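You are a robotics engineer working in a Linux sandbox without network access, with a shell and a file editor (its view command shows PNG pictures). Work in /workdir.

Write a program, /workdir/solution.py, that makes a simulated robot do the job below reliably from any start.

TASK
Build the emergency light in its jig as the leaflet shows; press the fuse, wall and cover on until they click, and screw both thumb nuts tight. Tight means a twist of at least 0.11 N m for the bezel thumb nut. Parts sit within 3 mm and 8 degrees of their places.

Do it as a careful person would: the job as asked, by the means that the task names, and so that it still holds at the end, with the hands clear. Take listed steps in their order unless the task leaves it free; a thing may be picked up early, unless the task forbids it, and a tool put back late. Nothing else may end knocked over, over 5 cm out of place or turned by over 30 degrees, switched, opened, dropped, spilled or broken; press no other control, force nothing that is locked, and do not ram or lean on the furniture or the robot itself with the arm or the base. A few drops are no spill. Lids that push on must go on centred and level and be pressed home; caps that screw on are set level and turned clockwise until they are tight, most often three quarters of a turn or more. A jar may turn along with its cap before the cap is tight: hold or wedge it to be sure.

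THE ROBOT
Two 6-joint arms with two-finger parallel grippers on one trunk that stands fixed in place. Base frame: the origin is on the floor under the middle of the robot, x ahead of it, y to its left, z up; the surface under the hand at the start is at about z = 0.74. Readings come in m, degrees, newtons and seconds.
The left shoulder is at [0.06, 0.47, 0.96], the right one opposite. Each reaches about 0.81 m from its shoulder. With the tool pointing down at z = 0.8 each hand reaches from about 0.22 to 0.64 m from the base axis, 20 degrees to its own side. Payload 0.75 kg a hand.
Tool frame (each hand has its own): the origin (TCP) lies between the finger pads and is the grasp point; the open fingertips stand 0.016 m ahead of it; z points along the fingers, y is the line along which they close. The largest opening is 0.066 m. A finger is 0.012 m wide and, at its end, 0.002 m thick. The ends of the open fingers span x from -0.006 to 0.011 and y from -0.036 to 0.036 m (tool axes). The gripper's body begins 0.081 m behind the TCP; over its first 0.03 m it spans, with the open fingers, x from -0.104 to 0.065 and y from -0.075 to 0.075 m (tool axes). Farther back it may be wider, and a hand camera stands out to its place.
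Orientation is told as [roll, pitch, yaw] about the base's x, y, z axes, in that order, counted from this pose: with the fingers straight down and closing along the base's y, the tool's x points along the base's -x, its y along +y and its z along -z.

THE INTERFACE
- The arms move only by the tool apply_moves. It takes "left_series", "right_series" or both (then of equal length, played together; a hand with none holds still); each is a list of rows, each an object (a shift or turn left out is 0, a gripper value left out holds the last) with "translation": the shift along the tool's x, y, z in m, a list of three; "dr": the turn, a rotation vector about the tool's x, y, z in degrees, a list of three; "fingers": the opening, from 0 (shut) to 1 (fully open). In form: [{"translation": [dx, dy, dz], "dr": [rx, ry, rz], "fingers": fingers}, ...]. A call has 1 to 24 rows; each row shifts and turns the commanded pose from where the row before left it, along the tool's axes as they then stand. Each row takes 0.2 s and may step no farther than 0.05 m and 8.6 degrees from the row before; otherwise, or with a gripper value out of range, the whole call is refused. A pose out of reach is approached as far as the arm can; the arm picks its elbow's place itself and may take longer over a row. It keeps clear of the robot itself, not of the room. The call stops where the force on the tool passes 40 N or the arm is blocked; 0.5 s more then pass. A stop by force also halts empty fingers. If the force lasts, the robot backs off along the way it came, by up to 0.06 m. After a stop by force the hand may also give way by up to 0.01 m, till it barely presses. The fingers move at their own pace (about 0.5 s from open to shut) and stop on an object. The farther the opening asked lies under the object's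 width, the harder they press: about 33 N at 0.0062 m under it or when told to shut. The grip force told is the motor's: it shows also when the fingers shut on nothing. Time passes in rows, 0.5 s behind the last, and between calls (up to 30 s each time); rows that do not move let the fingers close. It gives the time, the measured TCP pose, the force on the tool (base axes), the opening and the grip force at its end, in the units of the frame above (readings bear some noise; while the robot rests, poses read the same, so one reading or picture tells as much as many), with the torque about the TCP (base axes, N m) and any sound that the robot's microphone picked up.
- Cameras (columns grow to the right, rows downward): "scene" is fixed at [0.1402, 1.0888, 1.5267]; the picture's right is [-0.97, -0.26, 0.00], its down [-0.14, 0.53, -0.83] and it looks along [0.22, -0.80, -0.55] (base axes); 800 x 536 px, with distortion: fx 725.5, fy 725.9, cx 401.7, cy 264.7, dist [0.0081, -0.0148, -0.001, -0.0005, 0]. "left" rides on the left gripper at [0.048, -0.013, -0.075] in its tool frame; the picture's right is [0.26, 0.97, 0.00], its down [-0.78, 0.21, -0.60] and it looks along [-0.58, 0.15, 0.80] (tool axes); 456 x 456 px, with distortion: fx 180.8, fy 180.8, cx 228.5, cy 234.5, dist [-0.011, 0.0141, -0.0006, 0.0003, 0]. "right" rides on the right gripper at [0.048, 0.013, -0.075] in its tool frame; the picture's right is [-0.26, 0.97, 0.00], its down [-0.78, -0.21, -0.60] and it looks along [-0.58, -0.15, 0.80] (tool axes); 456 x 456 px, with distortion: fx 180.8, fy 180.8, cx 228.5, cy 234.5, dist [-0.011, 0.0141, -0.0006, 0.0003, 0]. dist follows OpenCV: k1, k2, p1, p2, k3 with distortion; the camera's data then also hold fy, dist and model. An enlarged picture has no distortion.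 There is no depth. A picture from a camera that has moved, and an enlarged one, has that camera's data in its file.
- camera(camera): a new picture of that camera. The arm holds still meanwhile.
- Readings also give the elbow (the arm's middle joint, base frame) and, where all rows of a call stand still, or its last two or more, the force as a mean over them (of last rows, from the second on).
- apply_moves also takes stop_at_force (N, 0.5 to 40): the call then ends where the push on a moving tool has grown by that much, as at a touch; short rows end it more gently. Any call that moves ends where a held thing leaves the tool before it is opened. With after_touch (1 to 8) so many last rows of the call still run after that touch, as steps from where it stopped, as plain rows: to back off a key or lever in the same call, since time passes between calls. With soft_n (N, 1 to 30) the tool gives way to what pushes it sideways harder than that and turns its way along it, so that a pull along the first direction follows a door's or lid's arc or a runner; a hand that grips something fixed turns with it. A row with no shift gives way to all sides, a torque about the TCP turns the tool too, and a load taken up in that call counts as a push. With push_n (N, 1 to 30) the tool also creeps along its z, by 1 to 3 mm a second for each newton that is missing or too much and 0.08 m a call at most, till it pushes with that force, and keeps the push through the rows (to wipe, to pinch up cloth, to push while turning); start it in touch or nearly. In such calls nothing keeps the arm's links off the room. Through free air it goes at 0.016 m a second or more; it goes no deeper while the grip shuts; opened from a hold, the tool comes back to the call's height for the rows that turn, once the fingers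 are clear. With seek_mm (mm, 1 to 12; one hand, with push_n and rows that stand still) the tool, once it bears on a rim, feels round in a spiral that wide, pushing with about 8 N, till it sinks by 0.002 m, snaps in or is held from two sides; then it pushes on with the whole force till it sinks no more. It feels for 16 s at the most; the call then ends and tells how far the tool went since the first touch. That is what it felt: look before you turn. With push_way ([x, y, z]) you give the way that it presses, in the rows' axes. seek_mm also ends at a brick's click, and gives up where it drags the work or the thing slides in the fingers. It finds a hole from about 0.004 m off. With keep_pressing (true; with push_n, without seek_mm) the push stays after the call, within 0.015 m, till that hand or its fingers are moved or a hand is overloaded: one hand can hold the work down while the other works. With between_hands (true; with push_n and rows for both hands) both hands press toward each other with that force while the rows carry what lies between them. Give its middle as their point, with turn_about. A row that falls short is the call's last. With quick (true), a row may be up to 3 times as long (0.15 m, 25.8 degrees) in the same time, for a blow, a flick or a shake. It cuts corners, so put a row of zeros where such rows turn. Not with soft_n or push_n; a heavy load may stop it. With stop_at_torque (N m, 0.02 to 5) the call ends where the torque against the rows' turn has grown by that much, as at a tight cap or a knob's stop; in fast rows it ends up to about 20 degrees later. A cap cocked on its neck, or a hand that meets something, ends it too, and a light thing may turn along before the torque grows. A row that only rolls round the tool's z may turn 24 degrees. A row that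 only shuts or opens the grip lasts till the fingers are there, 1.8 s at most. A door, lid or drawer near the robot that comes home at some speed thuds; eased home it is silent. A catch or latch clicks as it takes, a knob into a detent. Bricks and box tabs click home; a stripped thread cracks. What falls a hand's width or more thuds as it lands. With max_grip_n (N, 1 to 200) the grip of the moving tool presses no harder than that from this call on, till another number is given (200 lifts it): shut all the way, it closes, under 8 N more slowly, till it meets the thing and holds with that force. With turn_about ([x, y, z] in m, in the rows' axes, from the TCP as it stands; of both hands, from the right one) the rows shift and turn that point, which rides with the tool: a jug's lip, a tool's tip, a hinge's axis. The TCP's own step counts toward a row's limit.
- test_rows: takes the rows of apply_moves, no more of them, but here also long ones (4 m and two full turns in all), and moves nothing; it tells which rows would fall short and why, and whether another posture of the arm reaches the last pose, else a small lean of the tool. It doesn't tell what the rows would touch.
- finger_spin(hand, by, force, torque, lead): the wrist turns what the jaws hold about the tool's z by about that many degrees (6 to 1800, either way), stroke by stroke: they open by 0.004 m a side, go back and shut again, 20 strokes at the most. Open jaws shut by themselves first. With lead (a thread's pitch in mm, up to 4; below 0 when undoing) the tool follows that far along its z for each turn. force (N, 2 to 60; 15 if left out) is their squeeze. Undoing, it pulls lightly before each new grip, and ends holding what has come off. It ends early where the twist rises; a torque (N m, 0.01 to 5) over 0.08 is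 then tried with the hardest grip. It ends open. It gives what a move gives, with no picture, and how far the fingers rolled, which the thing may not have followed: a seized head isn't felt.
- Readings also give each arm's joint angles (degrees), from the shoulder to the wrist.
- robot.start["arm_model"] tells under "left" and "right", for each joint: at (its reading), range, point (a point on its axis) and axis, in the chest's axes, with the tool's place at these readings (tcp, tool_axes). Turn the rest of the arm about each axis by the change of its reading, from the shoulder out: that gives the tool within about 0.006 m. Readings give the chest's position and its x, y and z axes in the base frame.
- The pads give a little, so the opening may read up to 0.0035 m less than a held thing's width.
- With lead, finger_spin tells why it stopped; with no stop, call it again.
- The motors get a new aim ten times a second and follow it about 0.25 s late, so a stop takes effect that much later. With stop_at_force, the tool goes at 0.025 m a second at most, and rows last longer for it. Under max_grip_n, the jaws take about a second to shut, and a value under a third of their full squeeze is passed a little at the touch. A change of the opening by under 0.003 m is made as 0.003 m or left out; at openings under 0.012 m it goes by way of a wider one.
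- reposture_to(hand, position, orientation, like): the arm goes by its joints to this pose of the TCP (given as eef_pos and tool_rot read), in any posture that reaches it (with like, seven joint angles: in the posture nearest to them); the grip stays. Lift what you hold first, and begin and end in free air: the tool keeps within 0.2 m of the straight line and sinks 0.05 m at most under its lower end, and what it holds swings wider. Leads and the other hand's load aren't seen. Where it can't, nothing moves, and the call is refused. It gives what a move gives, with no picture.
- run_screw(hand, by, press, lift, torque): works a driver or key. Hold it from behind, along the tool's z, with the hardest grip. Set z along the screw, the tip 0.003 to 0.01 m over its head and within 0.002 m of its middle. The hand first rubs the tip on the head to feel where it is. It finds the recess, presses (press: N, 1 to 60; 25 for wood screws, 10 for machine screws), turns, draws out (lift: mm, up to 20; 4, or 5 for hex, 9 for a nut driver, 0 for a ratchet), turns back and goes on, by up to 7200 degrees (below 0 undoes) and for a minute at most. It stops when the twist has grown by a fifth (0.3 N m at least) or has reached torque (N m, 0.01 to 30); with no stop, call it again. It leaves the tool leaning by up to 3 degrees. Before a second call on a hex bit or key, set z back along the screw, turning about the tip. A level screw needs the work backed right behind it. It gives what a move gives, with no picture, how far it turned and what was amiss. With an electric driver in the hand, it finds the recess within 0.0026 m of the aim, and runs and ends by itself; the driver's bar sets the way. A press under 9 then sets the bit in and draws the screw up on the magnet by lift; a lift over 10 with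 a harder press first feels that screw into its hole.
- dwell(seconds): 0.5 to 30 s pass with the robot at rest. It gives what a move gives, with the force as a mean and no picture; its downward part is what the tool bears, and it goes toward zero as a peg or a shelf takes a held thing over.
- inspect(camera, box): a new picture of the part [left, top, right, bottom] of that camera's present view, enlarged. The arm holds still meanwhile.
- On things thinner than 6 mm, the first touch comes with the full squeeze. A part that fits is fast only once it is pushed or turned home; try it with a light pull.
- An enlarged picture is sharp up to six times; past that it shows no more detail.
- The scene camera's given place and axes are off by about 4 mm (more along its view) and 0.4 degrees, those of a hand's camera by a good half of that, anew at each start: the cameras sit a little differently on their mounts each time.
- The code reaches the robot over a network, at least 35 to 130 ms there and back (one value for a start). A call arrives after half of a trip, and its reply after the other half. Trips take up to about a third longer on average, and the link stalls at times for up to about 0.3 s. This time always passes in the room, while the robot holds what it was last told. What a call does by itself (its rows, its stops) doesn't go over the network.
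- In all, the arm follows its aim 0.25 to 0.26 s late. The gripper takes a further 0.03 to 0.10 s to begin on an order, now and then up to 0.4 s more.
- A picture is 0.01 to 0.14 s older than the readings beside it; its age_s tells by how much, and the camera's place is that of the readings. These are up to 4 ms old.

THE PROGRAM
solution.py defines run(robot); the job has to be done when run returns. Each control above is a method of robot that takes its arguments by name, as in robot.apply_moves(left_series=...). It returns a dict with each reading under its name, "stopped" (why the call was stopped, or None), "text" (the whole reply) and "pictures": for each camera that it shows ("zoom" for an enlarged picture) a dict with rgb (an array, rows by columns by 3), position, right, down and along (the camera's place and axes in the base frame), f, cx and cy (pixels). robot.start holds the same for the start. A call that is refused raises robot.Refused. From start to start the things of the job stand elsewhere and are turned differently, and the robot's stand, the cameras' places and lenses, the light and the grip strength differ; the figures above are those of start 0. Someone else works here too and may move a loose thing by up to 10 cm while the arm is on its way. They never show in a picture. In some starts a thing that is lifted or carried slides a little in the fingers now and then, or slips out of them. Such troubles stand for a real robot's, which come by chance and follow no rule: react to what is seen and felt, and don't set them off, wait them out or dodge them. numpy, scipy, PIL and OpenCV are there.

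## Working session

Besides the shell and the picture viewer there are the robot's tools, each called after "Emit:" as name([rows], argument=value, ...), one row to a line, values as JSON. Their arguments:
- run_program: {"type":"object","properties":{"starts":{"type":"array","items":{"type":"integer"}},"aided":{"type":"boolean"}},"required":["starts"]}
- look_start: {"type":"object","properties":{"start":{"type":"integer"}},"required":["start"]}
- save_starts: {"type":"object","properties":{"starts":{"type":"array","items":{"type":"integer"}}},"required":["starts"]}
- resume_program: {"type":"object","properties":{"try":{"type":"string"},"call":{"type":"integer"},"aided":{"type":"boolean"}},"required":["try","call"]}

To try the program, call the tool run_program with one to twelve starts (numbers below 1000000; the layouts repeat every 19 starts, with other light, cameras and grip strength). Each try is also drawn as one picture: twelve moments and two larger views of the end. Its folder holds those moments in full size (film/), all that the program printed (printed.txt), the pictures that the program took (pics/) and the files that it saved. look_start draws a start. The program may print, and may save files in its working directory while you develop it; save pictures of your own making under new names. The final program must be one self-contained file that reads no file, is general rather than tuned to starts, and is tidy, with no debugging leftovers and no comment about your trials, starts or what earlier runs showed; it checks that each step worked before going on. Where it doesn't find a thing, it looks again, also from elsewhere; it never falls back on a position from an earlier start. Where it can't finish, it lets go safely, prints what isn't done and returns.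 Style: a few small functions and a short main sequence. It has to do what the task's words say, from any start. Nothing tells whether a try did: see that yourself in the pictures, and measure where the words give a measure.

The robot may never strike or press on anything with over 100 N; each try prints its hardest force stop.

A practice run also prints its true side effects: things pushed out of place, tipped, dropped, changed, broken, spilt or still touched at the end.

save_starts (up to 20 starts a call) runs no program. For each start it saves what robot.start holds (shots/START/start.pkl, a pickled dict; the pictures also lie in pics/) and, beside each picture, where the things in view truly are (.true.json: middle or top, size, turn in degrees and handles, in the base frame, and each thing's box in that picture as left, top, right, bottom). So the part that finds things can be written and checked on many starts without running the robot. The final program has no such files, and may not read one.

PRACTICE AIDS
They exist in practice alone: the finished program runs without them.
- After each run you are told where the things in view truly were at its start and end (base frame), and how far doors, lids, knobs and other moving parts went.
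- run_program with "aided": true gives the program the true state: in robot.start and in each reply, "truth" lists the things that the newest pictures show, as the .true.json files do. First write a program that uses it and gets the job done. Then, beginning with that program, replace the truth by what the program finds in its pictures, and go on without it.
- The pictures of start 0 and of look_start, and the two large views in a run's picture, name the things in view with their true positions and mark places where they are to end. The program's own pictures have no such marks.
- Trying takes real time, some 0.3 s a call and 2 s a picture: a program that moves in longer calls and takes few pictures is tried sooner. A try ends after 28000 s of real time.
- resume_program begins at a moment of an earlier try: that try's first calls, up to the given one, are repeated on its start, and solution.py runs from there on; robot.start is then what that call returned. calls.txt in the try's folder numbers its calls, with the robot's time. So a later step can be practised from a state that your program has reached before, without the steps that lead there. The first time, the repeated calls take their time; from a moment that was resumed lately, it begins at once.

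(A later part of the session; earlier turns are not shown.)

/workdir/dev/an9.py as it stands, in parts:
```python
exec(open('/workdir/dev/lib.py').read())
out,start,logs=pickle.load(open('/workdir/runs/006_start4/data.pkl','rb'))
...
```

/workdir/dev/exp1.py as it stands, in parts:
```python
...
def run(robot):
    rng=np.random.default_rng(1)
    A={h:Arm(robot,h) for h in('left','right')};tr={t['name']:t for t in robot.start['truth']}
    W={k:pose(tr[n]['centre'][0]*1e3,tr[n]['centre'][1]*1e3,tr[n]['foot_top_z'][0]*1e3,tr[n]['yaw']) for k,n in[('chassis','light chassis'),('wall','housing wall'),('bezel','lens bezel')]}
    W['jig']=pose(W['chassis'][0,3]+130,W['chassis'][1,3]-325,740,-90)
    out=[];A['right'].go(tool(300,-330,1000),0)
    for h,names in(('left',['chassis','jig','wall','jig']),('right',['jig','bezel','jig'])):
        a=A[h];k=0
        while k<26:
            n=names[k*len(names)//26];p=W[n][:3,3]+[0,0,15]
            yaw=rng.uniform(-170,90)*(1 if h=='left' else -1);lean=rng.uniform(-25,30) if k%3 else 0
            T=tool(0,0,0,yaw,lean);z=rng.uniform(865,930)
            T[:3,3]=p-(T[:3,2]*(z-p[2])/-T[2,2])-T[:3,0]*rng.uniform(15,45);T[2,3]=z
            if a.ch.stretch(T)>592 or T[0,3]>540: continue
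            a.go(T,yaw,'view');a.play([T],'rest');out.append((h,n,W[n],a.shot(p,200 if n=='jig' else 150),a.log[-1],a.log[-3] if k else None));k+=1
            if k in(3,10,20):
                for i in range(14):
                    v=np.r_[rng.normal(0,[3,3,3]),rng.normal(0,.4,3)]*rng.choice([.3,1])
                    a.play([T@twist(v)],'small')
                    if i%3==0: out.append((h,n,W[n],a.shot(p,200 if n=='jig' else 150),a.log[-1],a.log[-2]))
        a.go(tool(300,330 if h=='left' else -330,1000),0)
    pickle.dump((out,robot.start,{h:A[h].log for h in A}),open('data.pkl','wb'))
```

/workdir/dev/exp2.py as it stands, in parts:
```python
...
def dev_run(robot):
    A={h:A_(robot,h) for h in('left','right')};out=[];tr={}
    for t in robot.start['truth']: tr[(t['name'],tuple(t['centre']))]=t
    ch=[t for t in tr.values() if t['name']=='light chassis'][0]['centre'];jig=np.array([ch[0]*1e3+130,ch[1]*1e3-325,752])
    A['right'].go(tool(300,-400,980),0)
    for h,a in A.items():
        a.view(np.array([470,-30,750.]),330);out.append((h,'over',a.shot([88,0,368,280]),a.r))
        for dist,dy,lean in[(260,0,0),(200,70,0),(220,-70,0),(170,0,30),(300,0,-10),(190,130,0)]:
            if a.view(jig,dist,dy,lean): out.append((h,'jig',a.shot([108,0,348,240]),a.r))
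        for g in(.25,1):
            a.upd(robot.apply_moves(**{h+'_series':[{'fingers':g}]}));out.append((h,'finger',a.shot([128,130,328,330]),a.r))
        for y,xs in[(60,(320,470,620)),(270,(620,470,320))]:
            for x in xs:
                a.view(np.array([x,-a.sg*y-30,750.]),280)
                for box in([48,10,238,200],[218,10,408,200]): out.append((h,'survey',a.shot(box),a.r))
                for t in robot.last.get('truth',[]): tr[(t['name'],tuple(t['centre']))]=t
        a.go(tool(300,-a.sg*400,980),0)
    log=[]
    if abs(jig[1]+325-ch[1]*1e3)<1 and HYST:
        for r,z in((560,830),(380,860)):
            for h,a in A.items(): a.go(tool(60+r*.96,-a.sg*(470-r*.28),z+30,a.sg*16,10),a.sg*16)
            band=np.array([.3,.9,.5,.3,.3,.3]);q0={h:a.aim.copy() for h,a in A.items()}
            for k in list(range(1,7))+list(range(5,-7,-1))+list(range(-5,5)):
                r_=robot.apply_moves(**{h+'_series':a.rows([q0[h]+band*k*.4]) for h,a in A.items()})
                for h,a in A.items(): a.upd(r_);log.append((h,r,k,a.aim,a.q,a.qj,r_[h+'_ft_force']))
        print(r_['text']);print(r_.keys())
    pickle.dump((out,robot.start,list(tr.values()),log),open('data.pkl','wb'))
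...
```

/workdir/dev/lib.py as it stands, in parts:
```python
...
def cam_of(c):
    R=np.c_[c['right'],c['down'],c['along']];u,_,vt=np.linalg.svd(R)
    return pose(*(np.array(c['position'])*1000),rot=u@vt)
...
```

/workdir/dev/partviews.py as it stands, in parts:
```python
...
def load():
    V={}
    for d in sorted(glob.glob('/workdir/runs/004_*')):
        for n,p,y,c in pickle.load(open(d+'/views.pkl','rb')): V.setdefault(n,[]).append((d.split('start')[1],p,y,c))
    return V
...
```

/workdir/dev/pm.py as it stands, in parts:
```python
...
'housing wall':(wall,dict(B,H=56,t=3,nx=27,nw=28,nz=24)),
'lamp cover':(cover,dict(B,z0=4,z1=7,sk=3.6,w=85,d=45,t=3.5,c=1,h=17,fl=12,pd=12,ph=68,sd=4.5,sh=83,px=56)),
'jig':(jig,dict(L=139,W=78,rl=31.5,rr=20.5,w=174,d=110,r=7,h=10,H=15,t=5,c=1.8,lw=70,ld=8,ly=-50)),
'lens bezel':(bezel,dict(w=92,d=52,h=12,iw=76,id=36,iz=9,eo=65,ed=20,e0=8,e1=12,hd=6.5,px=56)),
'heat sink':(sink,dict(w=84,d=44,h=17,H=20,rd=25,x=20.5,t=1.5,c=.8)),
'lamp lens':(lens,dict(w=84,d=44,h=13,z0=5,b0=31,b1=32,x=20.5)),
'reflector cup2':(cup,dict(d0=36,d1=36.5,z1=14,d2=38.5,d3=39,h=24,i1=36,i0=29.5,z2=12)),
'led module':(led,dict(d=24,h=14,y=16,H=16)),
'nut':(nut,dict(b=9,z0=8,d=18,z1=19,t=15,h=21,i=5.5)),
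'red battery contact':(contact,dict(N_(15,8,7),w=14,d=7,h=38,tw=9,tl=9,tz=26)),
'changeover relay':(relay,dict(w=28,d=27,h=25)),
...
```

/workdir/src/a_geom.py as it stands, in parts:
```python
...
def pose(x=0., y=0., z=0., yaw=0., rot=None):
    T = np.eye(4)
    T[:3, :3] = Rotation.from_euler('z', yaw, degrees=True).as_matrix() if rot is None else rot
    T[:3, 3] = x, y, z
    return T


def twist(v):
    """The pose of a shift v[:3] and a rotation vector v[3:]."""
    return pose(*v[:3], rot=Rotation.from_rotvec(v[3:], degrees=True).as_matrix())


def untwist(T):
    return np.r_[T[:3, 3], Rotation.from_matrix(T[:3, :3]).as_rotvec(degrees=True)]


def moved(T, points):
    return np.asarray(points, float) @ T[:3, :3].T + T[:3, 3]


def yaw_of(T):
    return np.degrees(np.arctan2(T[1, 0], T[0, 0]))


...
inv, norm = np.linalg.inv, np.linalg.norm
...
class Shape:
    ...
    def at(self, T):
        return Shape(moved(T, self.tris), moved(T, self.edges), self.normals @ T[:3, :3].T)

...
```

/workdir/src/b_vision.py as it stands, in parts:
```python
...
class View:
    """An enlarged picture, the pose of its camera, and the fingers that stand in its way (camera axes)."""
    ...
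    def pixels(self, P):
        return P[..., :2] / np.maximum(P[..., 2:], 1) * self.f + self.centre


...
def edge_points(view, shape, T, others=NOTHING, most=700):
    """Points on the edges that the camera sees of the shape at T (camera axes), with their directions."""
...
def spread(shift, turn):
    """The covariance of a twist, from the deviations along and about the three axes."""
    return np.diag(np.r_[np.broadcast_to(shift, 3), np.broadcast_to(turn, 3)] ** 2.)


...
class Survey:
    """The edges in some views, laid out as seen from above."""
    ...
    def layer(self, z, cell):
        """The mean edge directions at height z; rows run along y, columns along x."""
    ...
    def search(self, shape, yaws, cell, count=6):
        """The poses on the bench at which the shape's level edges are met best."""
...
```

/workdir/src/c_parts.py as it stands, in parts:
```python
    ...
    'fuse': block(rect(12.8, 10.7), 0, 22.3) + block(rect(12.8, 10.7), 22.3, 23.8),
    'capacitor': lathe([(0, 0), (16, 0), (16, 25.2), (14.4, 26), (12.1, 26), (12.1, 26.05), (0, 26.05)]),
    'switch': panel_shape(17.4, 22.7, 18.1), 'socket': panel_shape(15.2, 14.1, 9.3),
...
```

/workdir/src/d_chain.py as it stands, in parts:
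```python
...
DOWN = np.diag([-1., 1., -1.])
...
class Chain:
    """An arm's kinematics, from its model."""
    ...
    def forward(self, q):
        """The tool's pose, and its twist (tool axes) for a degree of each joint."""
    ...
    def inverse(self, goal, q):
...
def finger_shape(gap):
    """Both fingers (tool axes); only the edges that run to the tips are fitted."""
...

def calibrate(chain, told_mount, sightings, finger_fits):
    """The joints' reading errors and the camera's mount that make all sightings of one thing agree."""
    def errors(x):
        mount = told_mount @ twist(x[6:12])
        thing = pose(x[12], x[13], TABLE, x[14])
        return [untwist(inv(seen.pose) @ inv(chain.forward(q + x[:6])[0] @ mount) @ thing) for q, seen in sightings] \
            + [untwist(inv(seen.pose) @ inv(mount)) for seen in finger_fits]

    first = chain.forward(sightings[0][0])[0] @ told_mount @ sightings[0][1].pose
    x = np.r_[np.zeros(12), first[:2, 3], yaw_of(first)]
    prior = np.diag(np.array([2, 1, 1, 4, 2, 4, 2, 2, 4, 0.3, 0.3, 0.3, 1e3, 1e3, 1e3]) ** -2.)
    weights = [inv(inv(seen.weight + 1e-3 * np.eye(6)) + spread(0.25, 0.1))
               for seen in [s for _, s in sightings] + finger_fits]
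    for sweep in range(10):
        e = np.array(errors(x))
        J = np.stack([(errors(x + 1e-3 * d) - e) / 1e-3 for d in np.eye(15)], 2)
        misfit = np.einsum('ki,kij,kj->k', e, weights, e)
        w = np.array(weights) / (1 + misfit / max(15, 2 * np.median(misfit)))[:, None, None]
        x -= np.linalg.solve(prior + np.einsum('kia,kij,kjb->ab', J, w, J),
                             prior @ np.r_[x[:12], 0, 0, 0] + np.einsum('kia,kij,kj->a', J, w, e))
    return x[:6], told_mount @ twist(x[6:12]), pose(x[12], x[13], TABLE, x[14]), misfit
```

View /tmp/a.png

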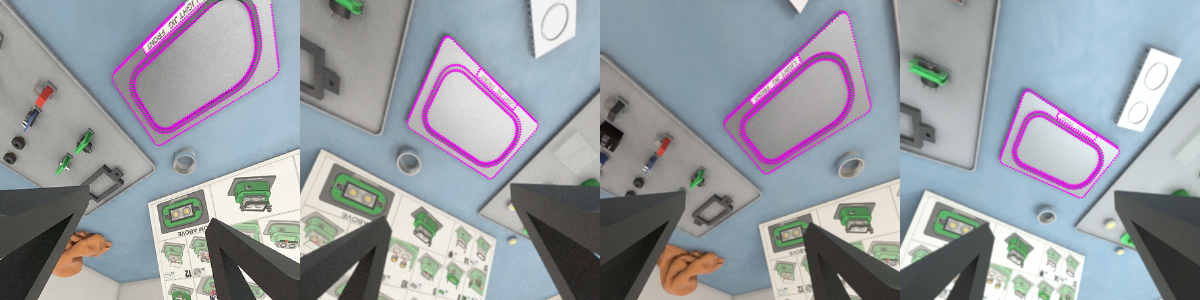

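```bash
cd /workdir; python - <<'E'
s=open('/workdir/src/d_chain.py').read()
s=s[:s.index('def calibrate')]+'''def calibrate(arms):
    """Sets each arm's reading errors and camera mount so that all their sightings of the jig agree; gives the jig."""
    def errors(x):
        jig, out = pose(x[0], x[1], TABLE, x[2]), []
        for arm, own in zip(arms, x[3:].reshape(-1, 12)):
            mount = arm.told_mount @ twist(own[6:])
            out += [untwist(inv(arm.chain.forward(q + own[:6])[0] @ mount @ seen.pose) @ jig) for q, seen in arm.sightings]
            out += [untwist(inv(mount @ seen.pose)) for seen in arm.finger_fits]
        return np.array(out)

    q, seen = arms[0].sightings[0]
    first = arms[0].chain.forward(q)[0] @ arms[0].told_mount @ seen.pose
    x = np.r_[first[:2, 3], yaw_of(first), np.zeros(12 * len(arms))]
    prior = np.r_[0, 0, 0, np.tile([2, 1, 1, 4, 2, 4, 2, 2, 4, 0.3, 0.3, 0.3], len(arms)) ** -2.]
    weights = np.array([inv(inv(seen.weight + 1e-3 * np.eye(6)) + spread(0.25, 0.1))
                        for arm in arms for seen in [s for _, s in arm.sightings] + arm.finger_fits])
    for sweep in range(8):
        e = errors(x)
        if sweep < 3:
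            J = np.stack([(errors(x + 1e-3 * d) - e) / 1e-3 for d in np.eye(len(x))], 2)
        misfit = np.einsum('ki,kij,kj->k', e, weights, e) * (sweep > 1)
        w = weights / (1 + misfit / max(15, 2 * np.median(misfit)))[:, None, None]
        x -= np.linalg.solve(np.diag(prior) + np.einsum('kia,kij,kjb->ab', J, w, J),
                             prior * x + np.einsum('kia,kij,kj->a', J, w, e))
    for arm, own in zip(arms, x[3:].reshape(-1, 12)):
        arm.offsets, arm.mount = own[:6], arm.told_mount @ twist(own[6:])
    calibrate.misfit = misfit  #DEV
    return pose(x[0], x[1], TABLE, x[2])
'''
open('/workdir/src/d_chain.py','w').write(s)
E
cat > dev/t2.py <<'E'
exec(open('/workdir/dev/lib.py').read())
from types import SimpleNamespace as NS
def readpose(r,h): return pose(*np.multiply(r[h+'_eef_pos'],1000),rot=Rotation.from_euler('xyz',r[h+'_tool_rot'],degrees=True).as_matrix()@DOWN)
for s in map(int,sys.argv[1].split(',')):
    out,start,tr,log=pickle.load(open(f'/workdir/runs/007_start{s}/data.pkl','rb'));A={}
    def mk(o):
        a=A[o[0]];h=o[0];q=a.chain.inverse(cam_of(o[2])@inv(a.told_mount),np.array(o[3][h+'_joint angles'])[a.chain.used])
        return q,View(o[2],a.chain.forward(q+a.offsets)[0]@a.mount,finger_shape(o[3][h+'_finger_gap']*1e3).at(inv(a.mount)))
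    for h in('left','right'):
        told=inv(readpose(start,h))@cam_of(start['pictures'][h])
        a=A[h]=NS(chain=Chain(start['arm_model'][h],start['chest position']),told_mount=told,mount=told,offsets=np.zeros(6),sightings=[],finger_fits=[])
        O=[o for o in out if o[0]==h]
        a.finger_fits=[fit(View(o[2],np.eye(4)),finger_shape(o[3][h+'_finger_gap']*1e3),inv(told),spread(2.5,.3)) for o in O if o[1]=='finger']
        q,v=mk(O[0]);cands=Survey([v]).search(SHAPES['jig'],range(0,360,4),4,3)
        fs=[fit(v,SHAPES['jig'],T@pose(yaw=b),spread([5,5,12],4)) for _,T in cands[:2] for b in(0,180)];print('  ',np.array([c[0] for c in cands]),np.array([f.match for f in fs]))
        f=max(fs,key=lambda f:f.match);a.sightings=[(q,f._replace(pose=inv(v.camera)@f.pose))];M=[]
        for k,o in enumerate([o for o in O if o[1]=='jig']):
            jig=calibrate([a]);q,v=mk(o)
            f=fit(v,SHAPES['jig'],jig,spread(4,1.5));a.sightings.append((q,f._replace(pose=inv(v.camera)@f.pose)));M.append(f.match)
    jig=calibrate(list(A.values()))
    for h,a in A.items(): print(s,h,'off',a.offsets,'mount',untwist(inv(a.told_mount)@a.mount))
    print('  jig',jig[:2,3],'%.1f'%yaw_of(jig),'mis',calibrate.misfit.round().astype(int))
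    pickle.dump(([(o[2],mk(o)[1].camera,mk(o)[1].fingers) for o in out if o[1] in('survey',)],jig,tr),open(f'/tmp/sv{s}.pkl','wb'))
E
cat > dev/t3.py <<'E'
exec(open('/workdir/dev/lib.py').read())
NAMES={'chassis':'light chassis','wall':'housing wall','cover':'lamp cover','sink':'heat sink','lens':'lamp lens','bezel':'lens bezel','cup':'reflector cup','led':'led module','contact':'battery contact','relay':'relay','board':'board','capacitor':'capacitor','fuse':'fuse','switch':'switch','socket':'socket','nut':'nut'}
PERIOD=dict(chassis=360,wall=360,cover=180,sink=180,lens=180,bezel=180,cup=1,led=1,contact=360,relay=90,board=360,capacitor=1,fuse=180,switch=360,socket=360,nut=1)
for s in map(int,sys.argv[1].split(',')):
    P,jig,tr=pickle.load(open(f'/tmp/sv{s}.pkl','rb'));V=[View(*p) for p in P];t0=time.time();S=Survey(V);print(s,'flatten',time.time()-t0)
    L=S.layer(744,1);im=np.uint8(np.clip(norm(L,axis=2)*400,0,255)).T[::-1,::-1];Image.fromarray(im).save('/tmp/b.png')
    for k in(sys.argv[2].split(',') if len(sys.argv)>2 else NAMES):
        t0=time.time();sh=SHAPES[k];r=norm(sh.tris[...,:2],axis=2).max();cell=3 if r>60 else 2 if r>30 else 1
        cell=max(cell,2 if PERIOD[k]>1 else 1);yaws=np.arange(0,PERIOD[k],np.clip(np.degrees(1.5*cell/r),3,12))
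        C=S.search(sh,yaws,cell,5);t1=time.time();txt=[]
        tt=[np.array(t['centre'][:2])*1e3 for t in tr if NAMES[k] in t['name']]
        for sc,T in C:
            v=max(V,key=lambda v:(len(edge_points(v,sh,inv(v.camera)@T,most=60)[0])>20)*(300-norm(v.pixels(moved(inv(v.camera)@T,[0,0,10]))-228)) if norm(v.camera[:2,3]-T[:2,3])<250 else -1e3)
            f=fit(v,sh,T,spread([1.5,1.5,2],[.4,.4,max(.01,3*(PERIOD[k]>1))]),tries=2);ok=any(norm(t-T[:2,3])<9 for t in tt)
            txt.append(('*' if ok else '')+'%.2f/%.2f'%(sc,f.match)+('(z%.1f y%d)'%(f.pose[2,3],yaw_of(f.pose)) if ok else '(%d,%d)'%tuple(T[:2,3])))
        print(' ',k,' '.join(txt),'t %.1f %.1f'%(t1-t0,time.time()-t1),flush=True)
E
export OMP_NUM_THREADS=1 OPENBLAS_NUM_THREADS=1; (timeout 200 python dev/t2.py 0,8,7 > /tmp/o1 &  timeout 200 python dev/t2.py 10,15,16 > /tmp/o2; wait); cat /tmp/o1 /tmp/o2; timeout 300 python dev/t3.py 0
```

```text
   [0.48 0.32 0.28] [0.74 0.63 0.43 0.43]
   [0.58 0.31 0.23] [0.72 0.66 0.39 0.38]
0 left off [ 0.28  0.34 -0.2   0.32 -2.14  0.58] mount [-0.31  2.7  -3.64 -0.11 -0.03 -0.19]
0 right off [-0.45  0.11 -0.26  0.34 -0.05 -1.39] mount [ 1.1   2.27 -0.76 -0.07 -0.04  0.05]
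  jig [478.31  17.54] -90.8 mis [1 1 1 2 4 3 2 1 1 2 1 0 2 1 4 0 1 1]
   [0.65 0.29 0.28] [0.67 0.58 0.38 0.38]
   [0.69 0.33 0.29] [0.58 0.48 0.22 0.26]
8 left off [ 0.17 -0.06  0.53 -1.07 -0.17 -2.4 ] mount [ 2.34  0.33 -2.52  0.02 -0.09 -0.05]
8 right off [ 0.25 -0.01  0.33 -0.23 -0.55  3.53] mount [-0.69 -0.19  0.07  0.32  0.03  0.09]
  jig [522.76  21.75] -90.1 mis [4 2 4 4 6 6 1 2 3 4 5 5 1 2 3 2 2 2]
   [0.57 0.25 0.24] [0.69 0.56 0.43 0.43]
   [0.64 0.29 0.29] [0.77 0.69 0.26 0.28]
7 left off [ 1.36  0.69 -0.79 -1.81  0.39  1.02] mount [-0.3  -0.16  2.24 -0.3   0.39  0.19]
7 right off [ 0.31  0.38 -0.35 -1.75  2.41  0.54] mount [ 1.02  1.23 -4.58  0.09 -0.27 -0.2 ]
  jig [467.6  -32.62] -90.3 mis [ 6  5  1  3  3  4  2  8  3  4  5  3  1  5 11  3  4  3]
   [0.35 0.33 0.25] [0.57 0.77 0.35 0.34]
   [0.61 0.34 0.27] [0.78 0.7  0.5  0.51]
10 left off [-0.25 -0.04 -0.2   1.24  0.87  2.24] mount [-1.4  -0.15  1.07 -0.39  0.19 -0.  ]
10 right off [-0.22  0.05  0.1   0.68  0.77  4.87] mount [ 0.56 -0.71 -1.82  0.01  0.03  0.12]
  jig [420.95  19.92] -90.1 mis [1 2 5 2 9 0 1 4 4 0 0 1 1 2 1 3 1 1]
   [0.56 0.24 0.23] [0.59 0.54 0.25 0.26]
   [0.61 0.5  0.3 ] [0.71 0.61 0.45 0.47]
15 left off [ 1.58  0.32 -0.09 -2.57 -2.36  0.74] mount [-0.29 -0.39 -0.65 -0.06  0.17 -0.17]
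15 right off [ 0.4   0.85 -1.03 -2.78  2.35 -4.16] mount [ 1.59  1.23 -4.31 -0.5  -0.28 -0.05]
  jig [ 521.85 -135.05] -90.8 mis [6 6 1 1 3 8 2 1 1 1 3 1 1 2 2 3 4 7]
   [0.55 0.26 0.23] [0.67 0.55 0.35 0.32]
   [0.39 0.38 0.35] [0.34 0.32 0.29 0.29]
16 left off [15.88  0.05  0.19  0.61  0.59 -0.52] mount [ 2.9   1.27 -0.26 -0.07 -0.37 -0.08]
16 right off [  39.45   11.79   10.13  -13.84    3.1  -116.16] mount [-1.6   2.31 -1.66  0.7   0.99  0.21]
  jig [ 218.7  -230.98] -107.0 mis [ 30705  38711  42773  39347  41114  37442  42718     15      8 372092     29      5     59 203946  72446     22      1      3]
0 flatten 0.8304226398468018
  chassis *0.49/0.67(z744.1 y-91) 0.25/0.29(580,353) 0.22/0.24(376,311) 0.20/0.23(457,341) 0.20/0.25(328,-307) t 2.6 0.7
  wall *0.43/0.81(z743.2 y-90) 0.29/0.40(343,209) 0.28/0.45(472,20) 0.28/0.43(355,338) 0.28/0.38(568,335) t 1.8 0.4
  cover *0.51/0.54(z743.0 y88) 0.32/0.35(361,359) 0.27/0.28(340,5) 0.25/0.23(367,-337) 0.25/0.40(679,-94) t 2.1 0.5
  sink *0.56/0.66(z739.1 y58) 0.43/0.32(366,312) 0.38/0.36(350,294) 0.34/0.26(638,266) 0.32/0.32(640,308) t 2.0 0.4Traceback (most recent call last):
  File "/workdir/dev/t3.py", line 8, in <module>
    t0=time.time();sh=SHAPES[k];r=norm(sh.tris[...,:2],axis=2).max();cell=3 if r>60 else 2 if r>30 else 1
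                                  ~~~~~~~~~~~~~~~~~~~~~~~~~~~~~~~~^^
    return umr_maximum(a, axis, None, out, keepdims, initial, where)
ValueError: zero-size array to reduction operation maximum which has no identity
```

View /tmp/b.png

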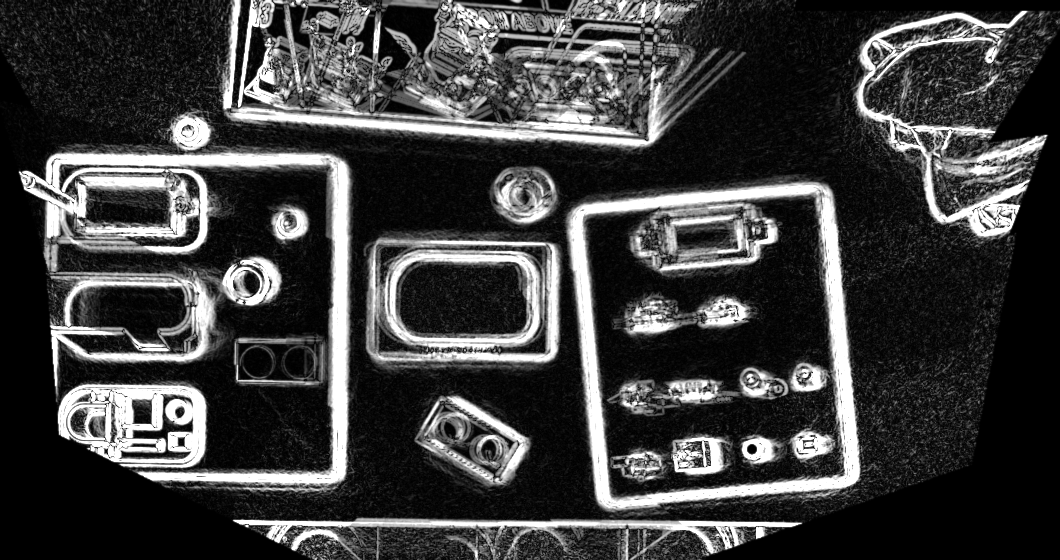

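```bash
cd /workdir; ls; ls src dev runs; wc -l src/* dev/*.py
```

```text
dev
pics
runs
shots
solution.py
src
start0
dev:
an1.py
an2.pkl
an2.py
an3.py
an4.py
an5.py
an6.py
an7.py
an8.py
an9.py
base0.py
base1.py
bundle.py
exp1.py
exp2.py
fing.py
handobs.pkl
handobs.py
harness.py
jigs.py
layouts.pkl
leaf.py
lib.py
mont.py
params.pkl
partviews.py
pm.py
refine.py
t1.py
t2.py
t3.py

runs:
002_start11
003_start11
004_start10
004_start13
004_start15
004_start17
004_start2
004_start7
005_start2
006_start1
006_start4
007_start0
007_start10
007_start15
007_start16
007_start7
007_start8

src:
a_geom.py
b_vision.py
c_parts.py
d_chain.py
  106 src/a_geom.py
  225 src/b_vision.py
  105 src/c_parts.py
   95 src/d_chain.py
   11 dev/an1.py
   27 dev/an2.py
   44 dev/an3.py
   11 dev/an4.py
   28 dev/an5.py
   15 dev/an6.py
   25 dev/an7.py
   11 dev/an8.py
    8 dev/an9.py
   28 dev/base0.py
   19 dev/base1.py
   55 dev/bundle.py
   54 dev/exp1.py
   61 dev/exp2.py
   50 dev/fing.py
   29 dev/handobs.py
   54 dev/harness.py
   32 dev/jigs.py
   15 dev/leaf.py
   58 dev/lib.py
   12 dev/mont.py
   20 dev/partviews.py
  111 dev/pm.py
   18 dev/refine.py
    8 dev/t1.py
   23 dev/t2.py
   16 dev/t3.py
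 1374 total
```

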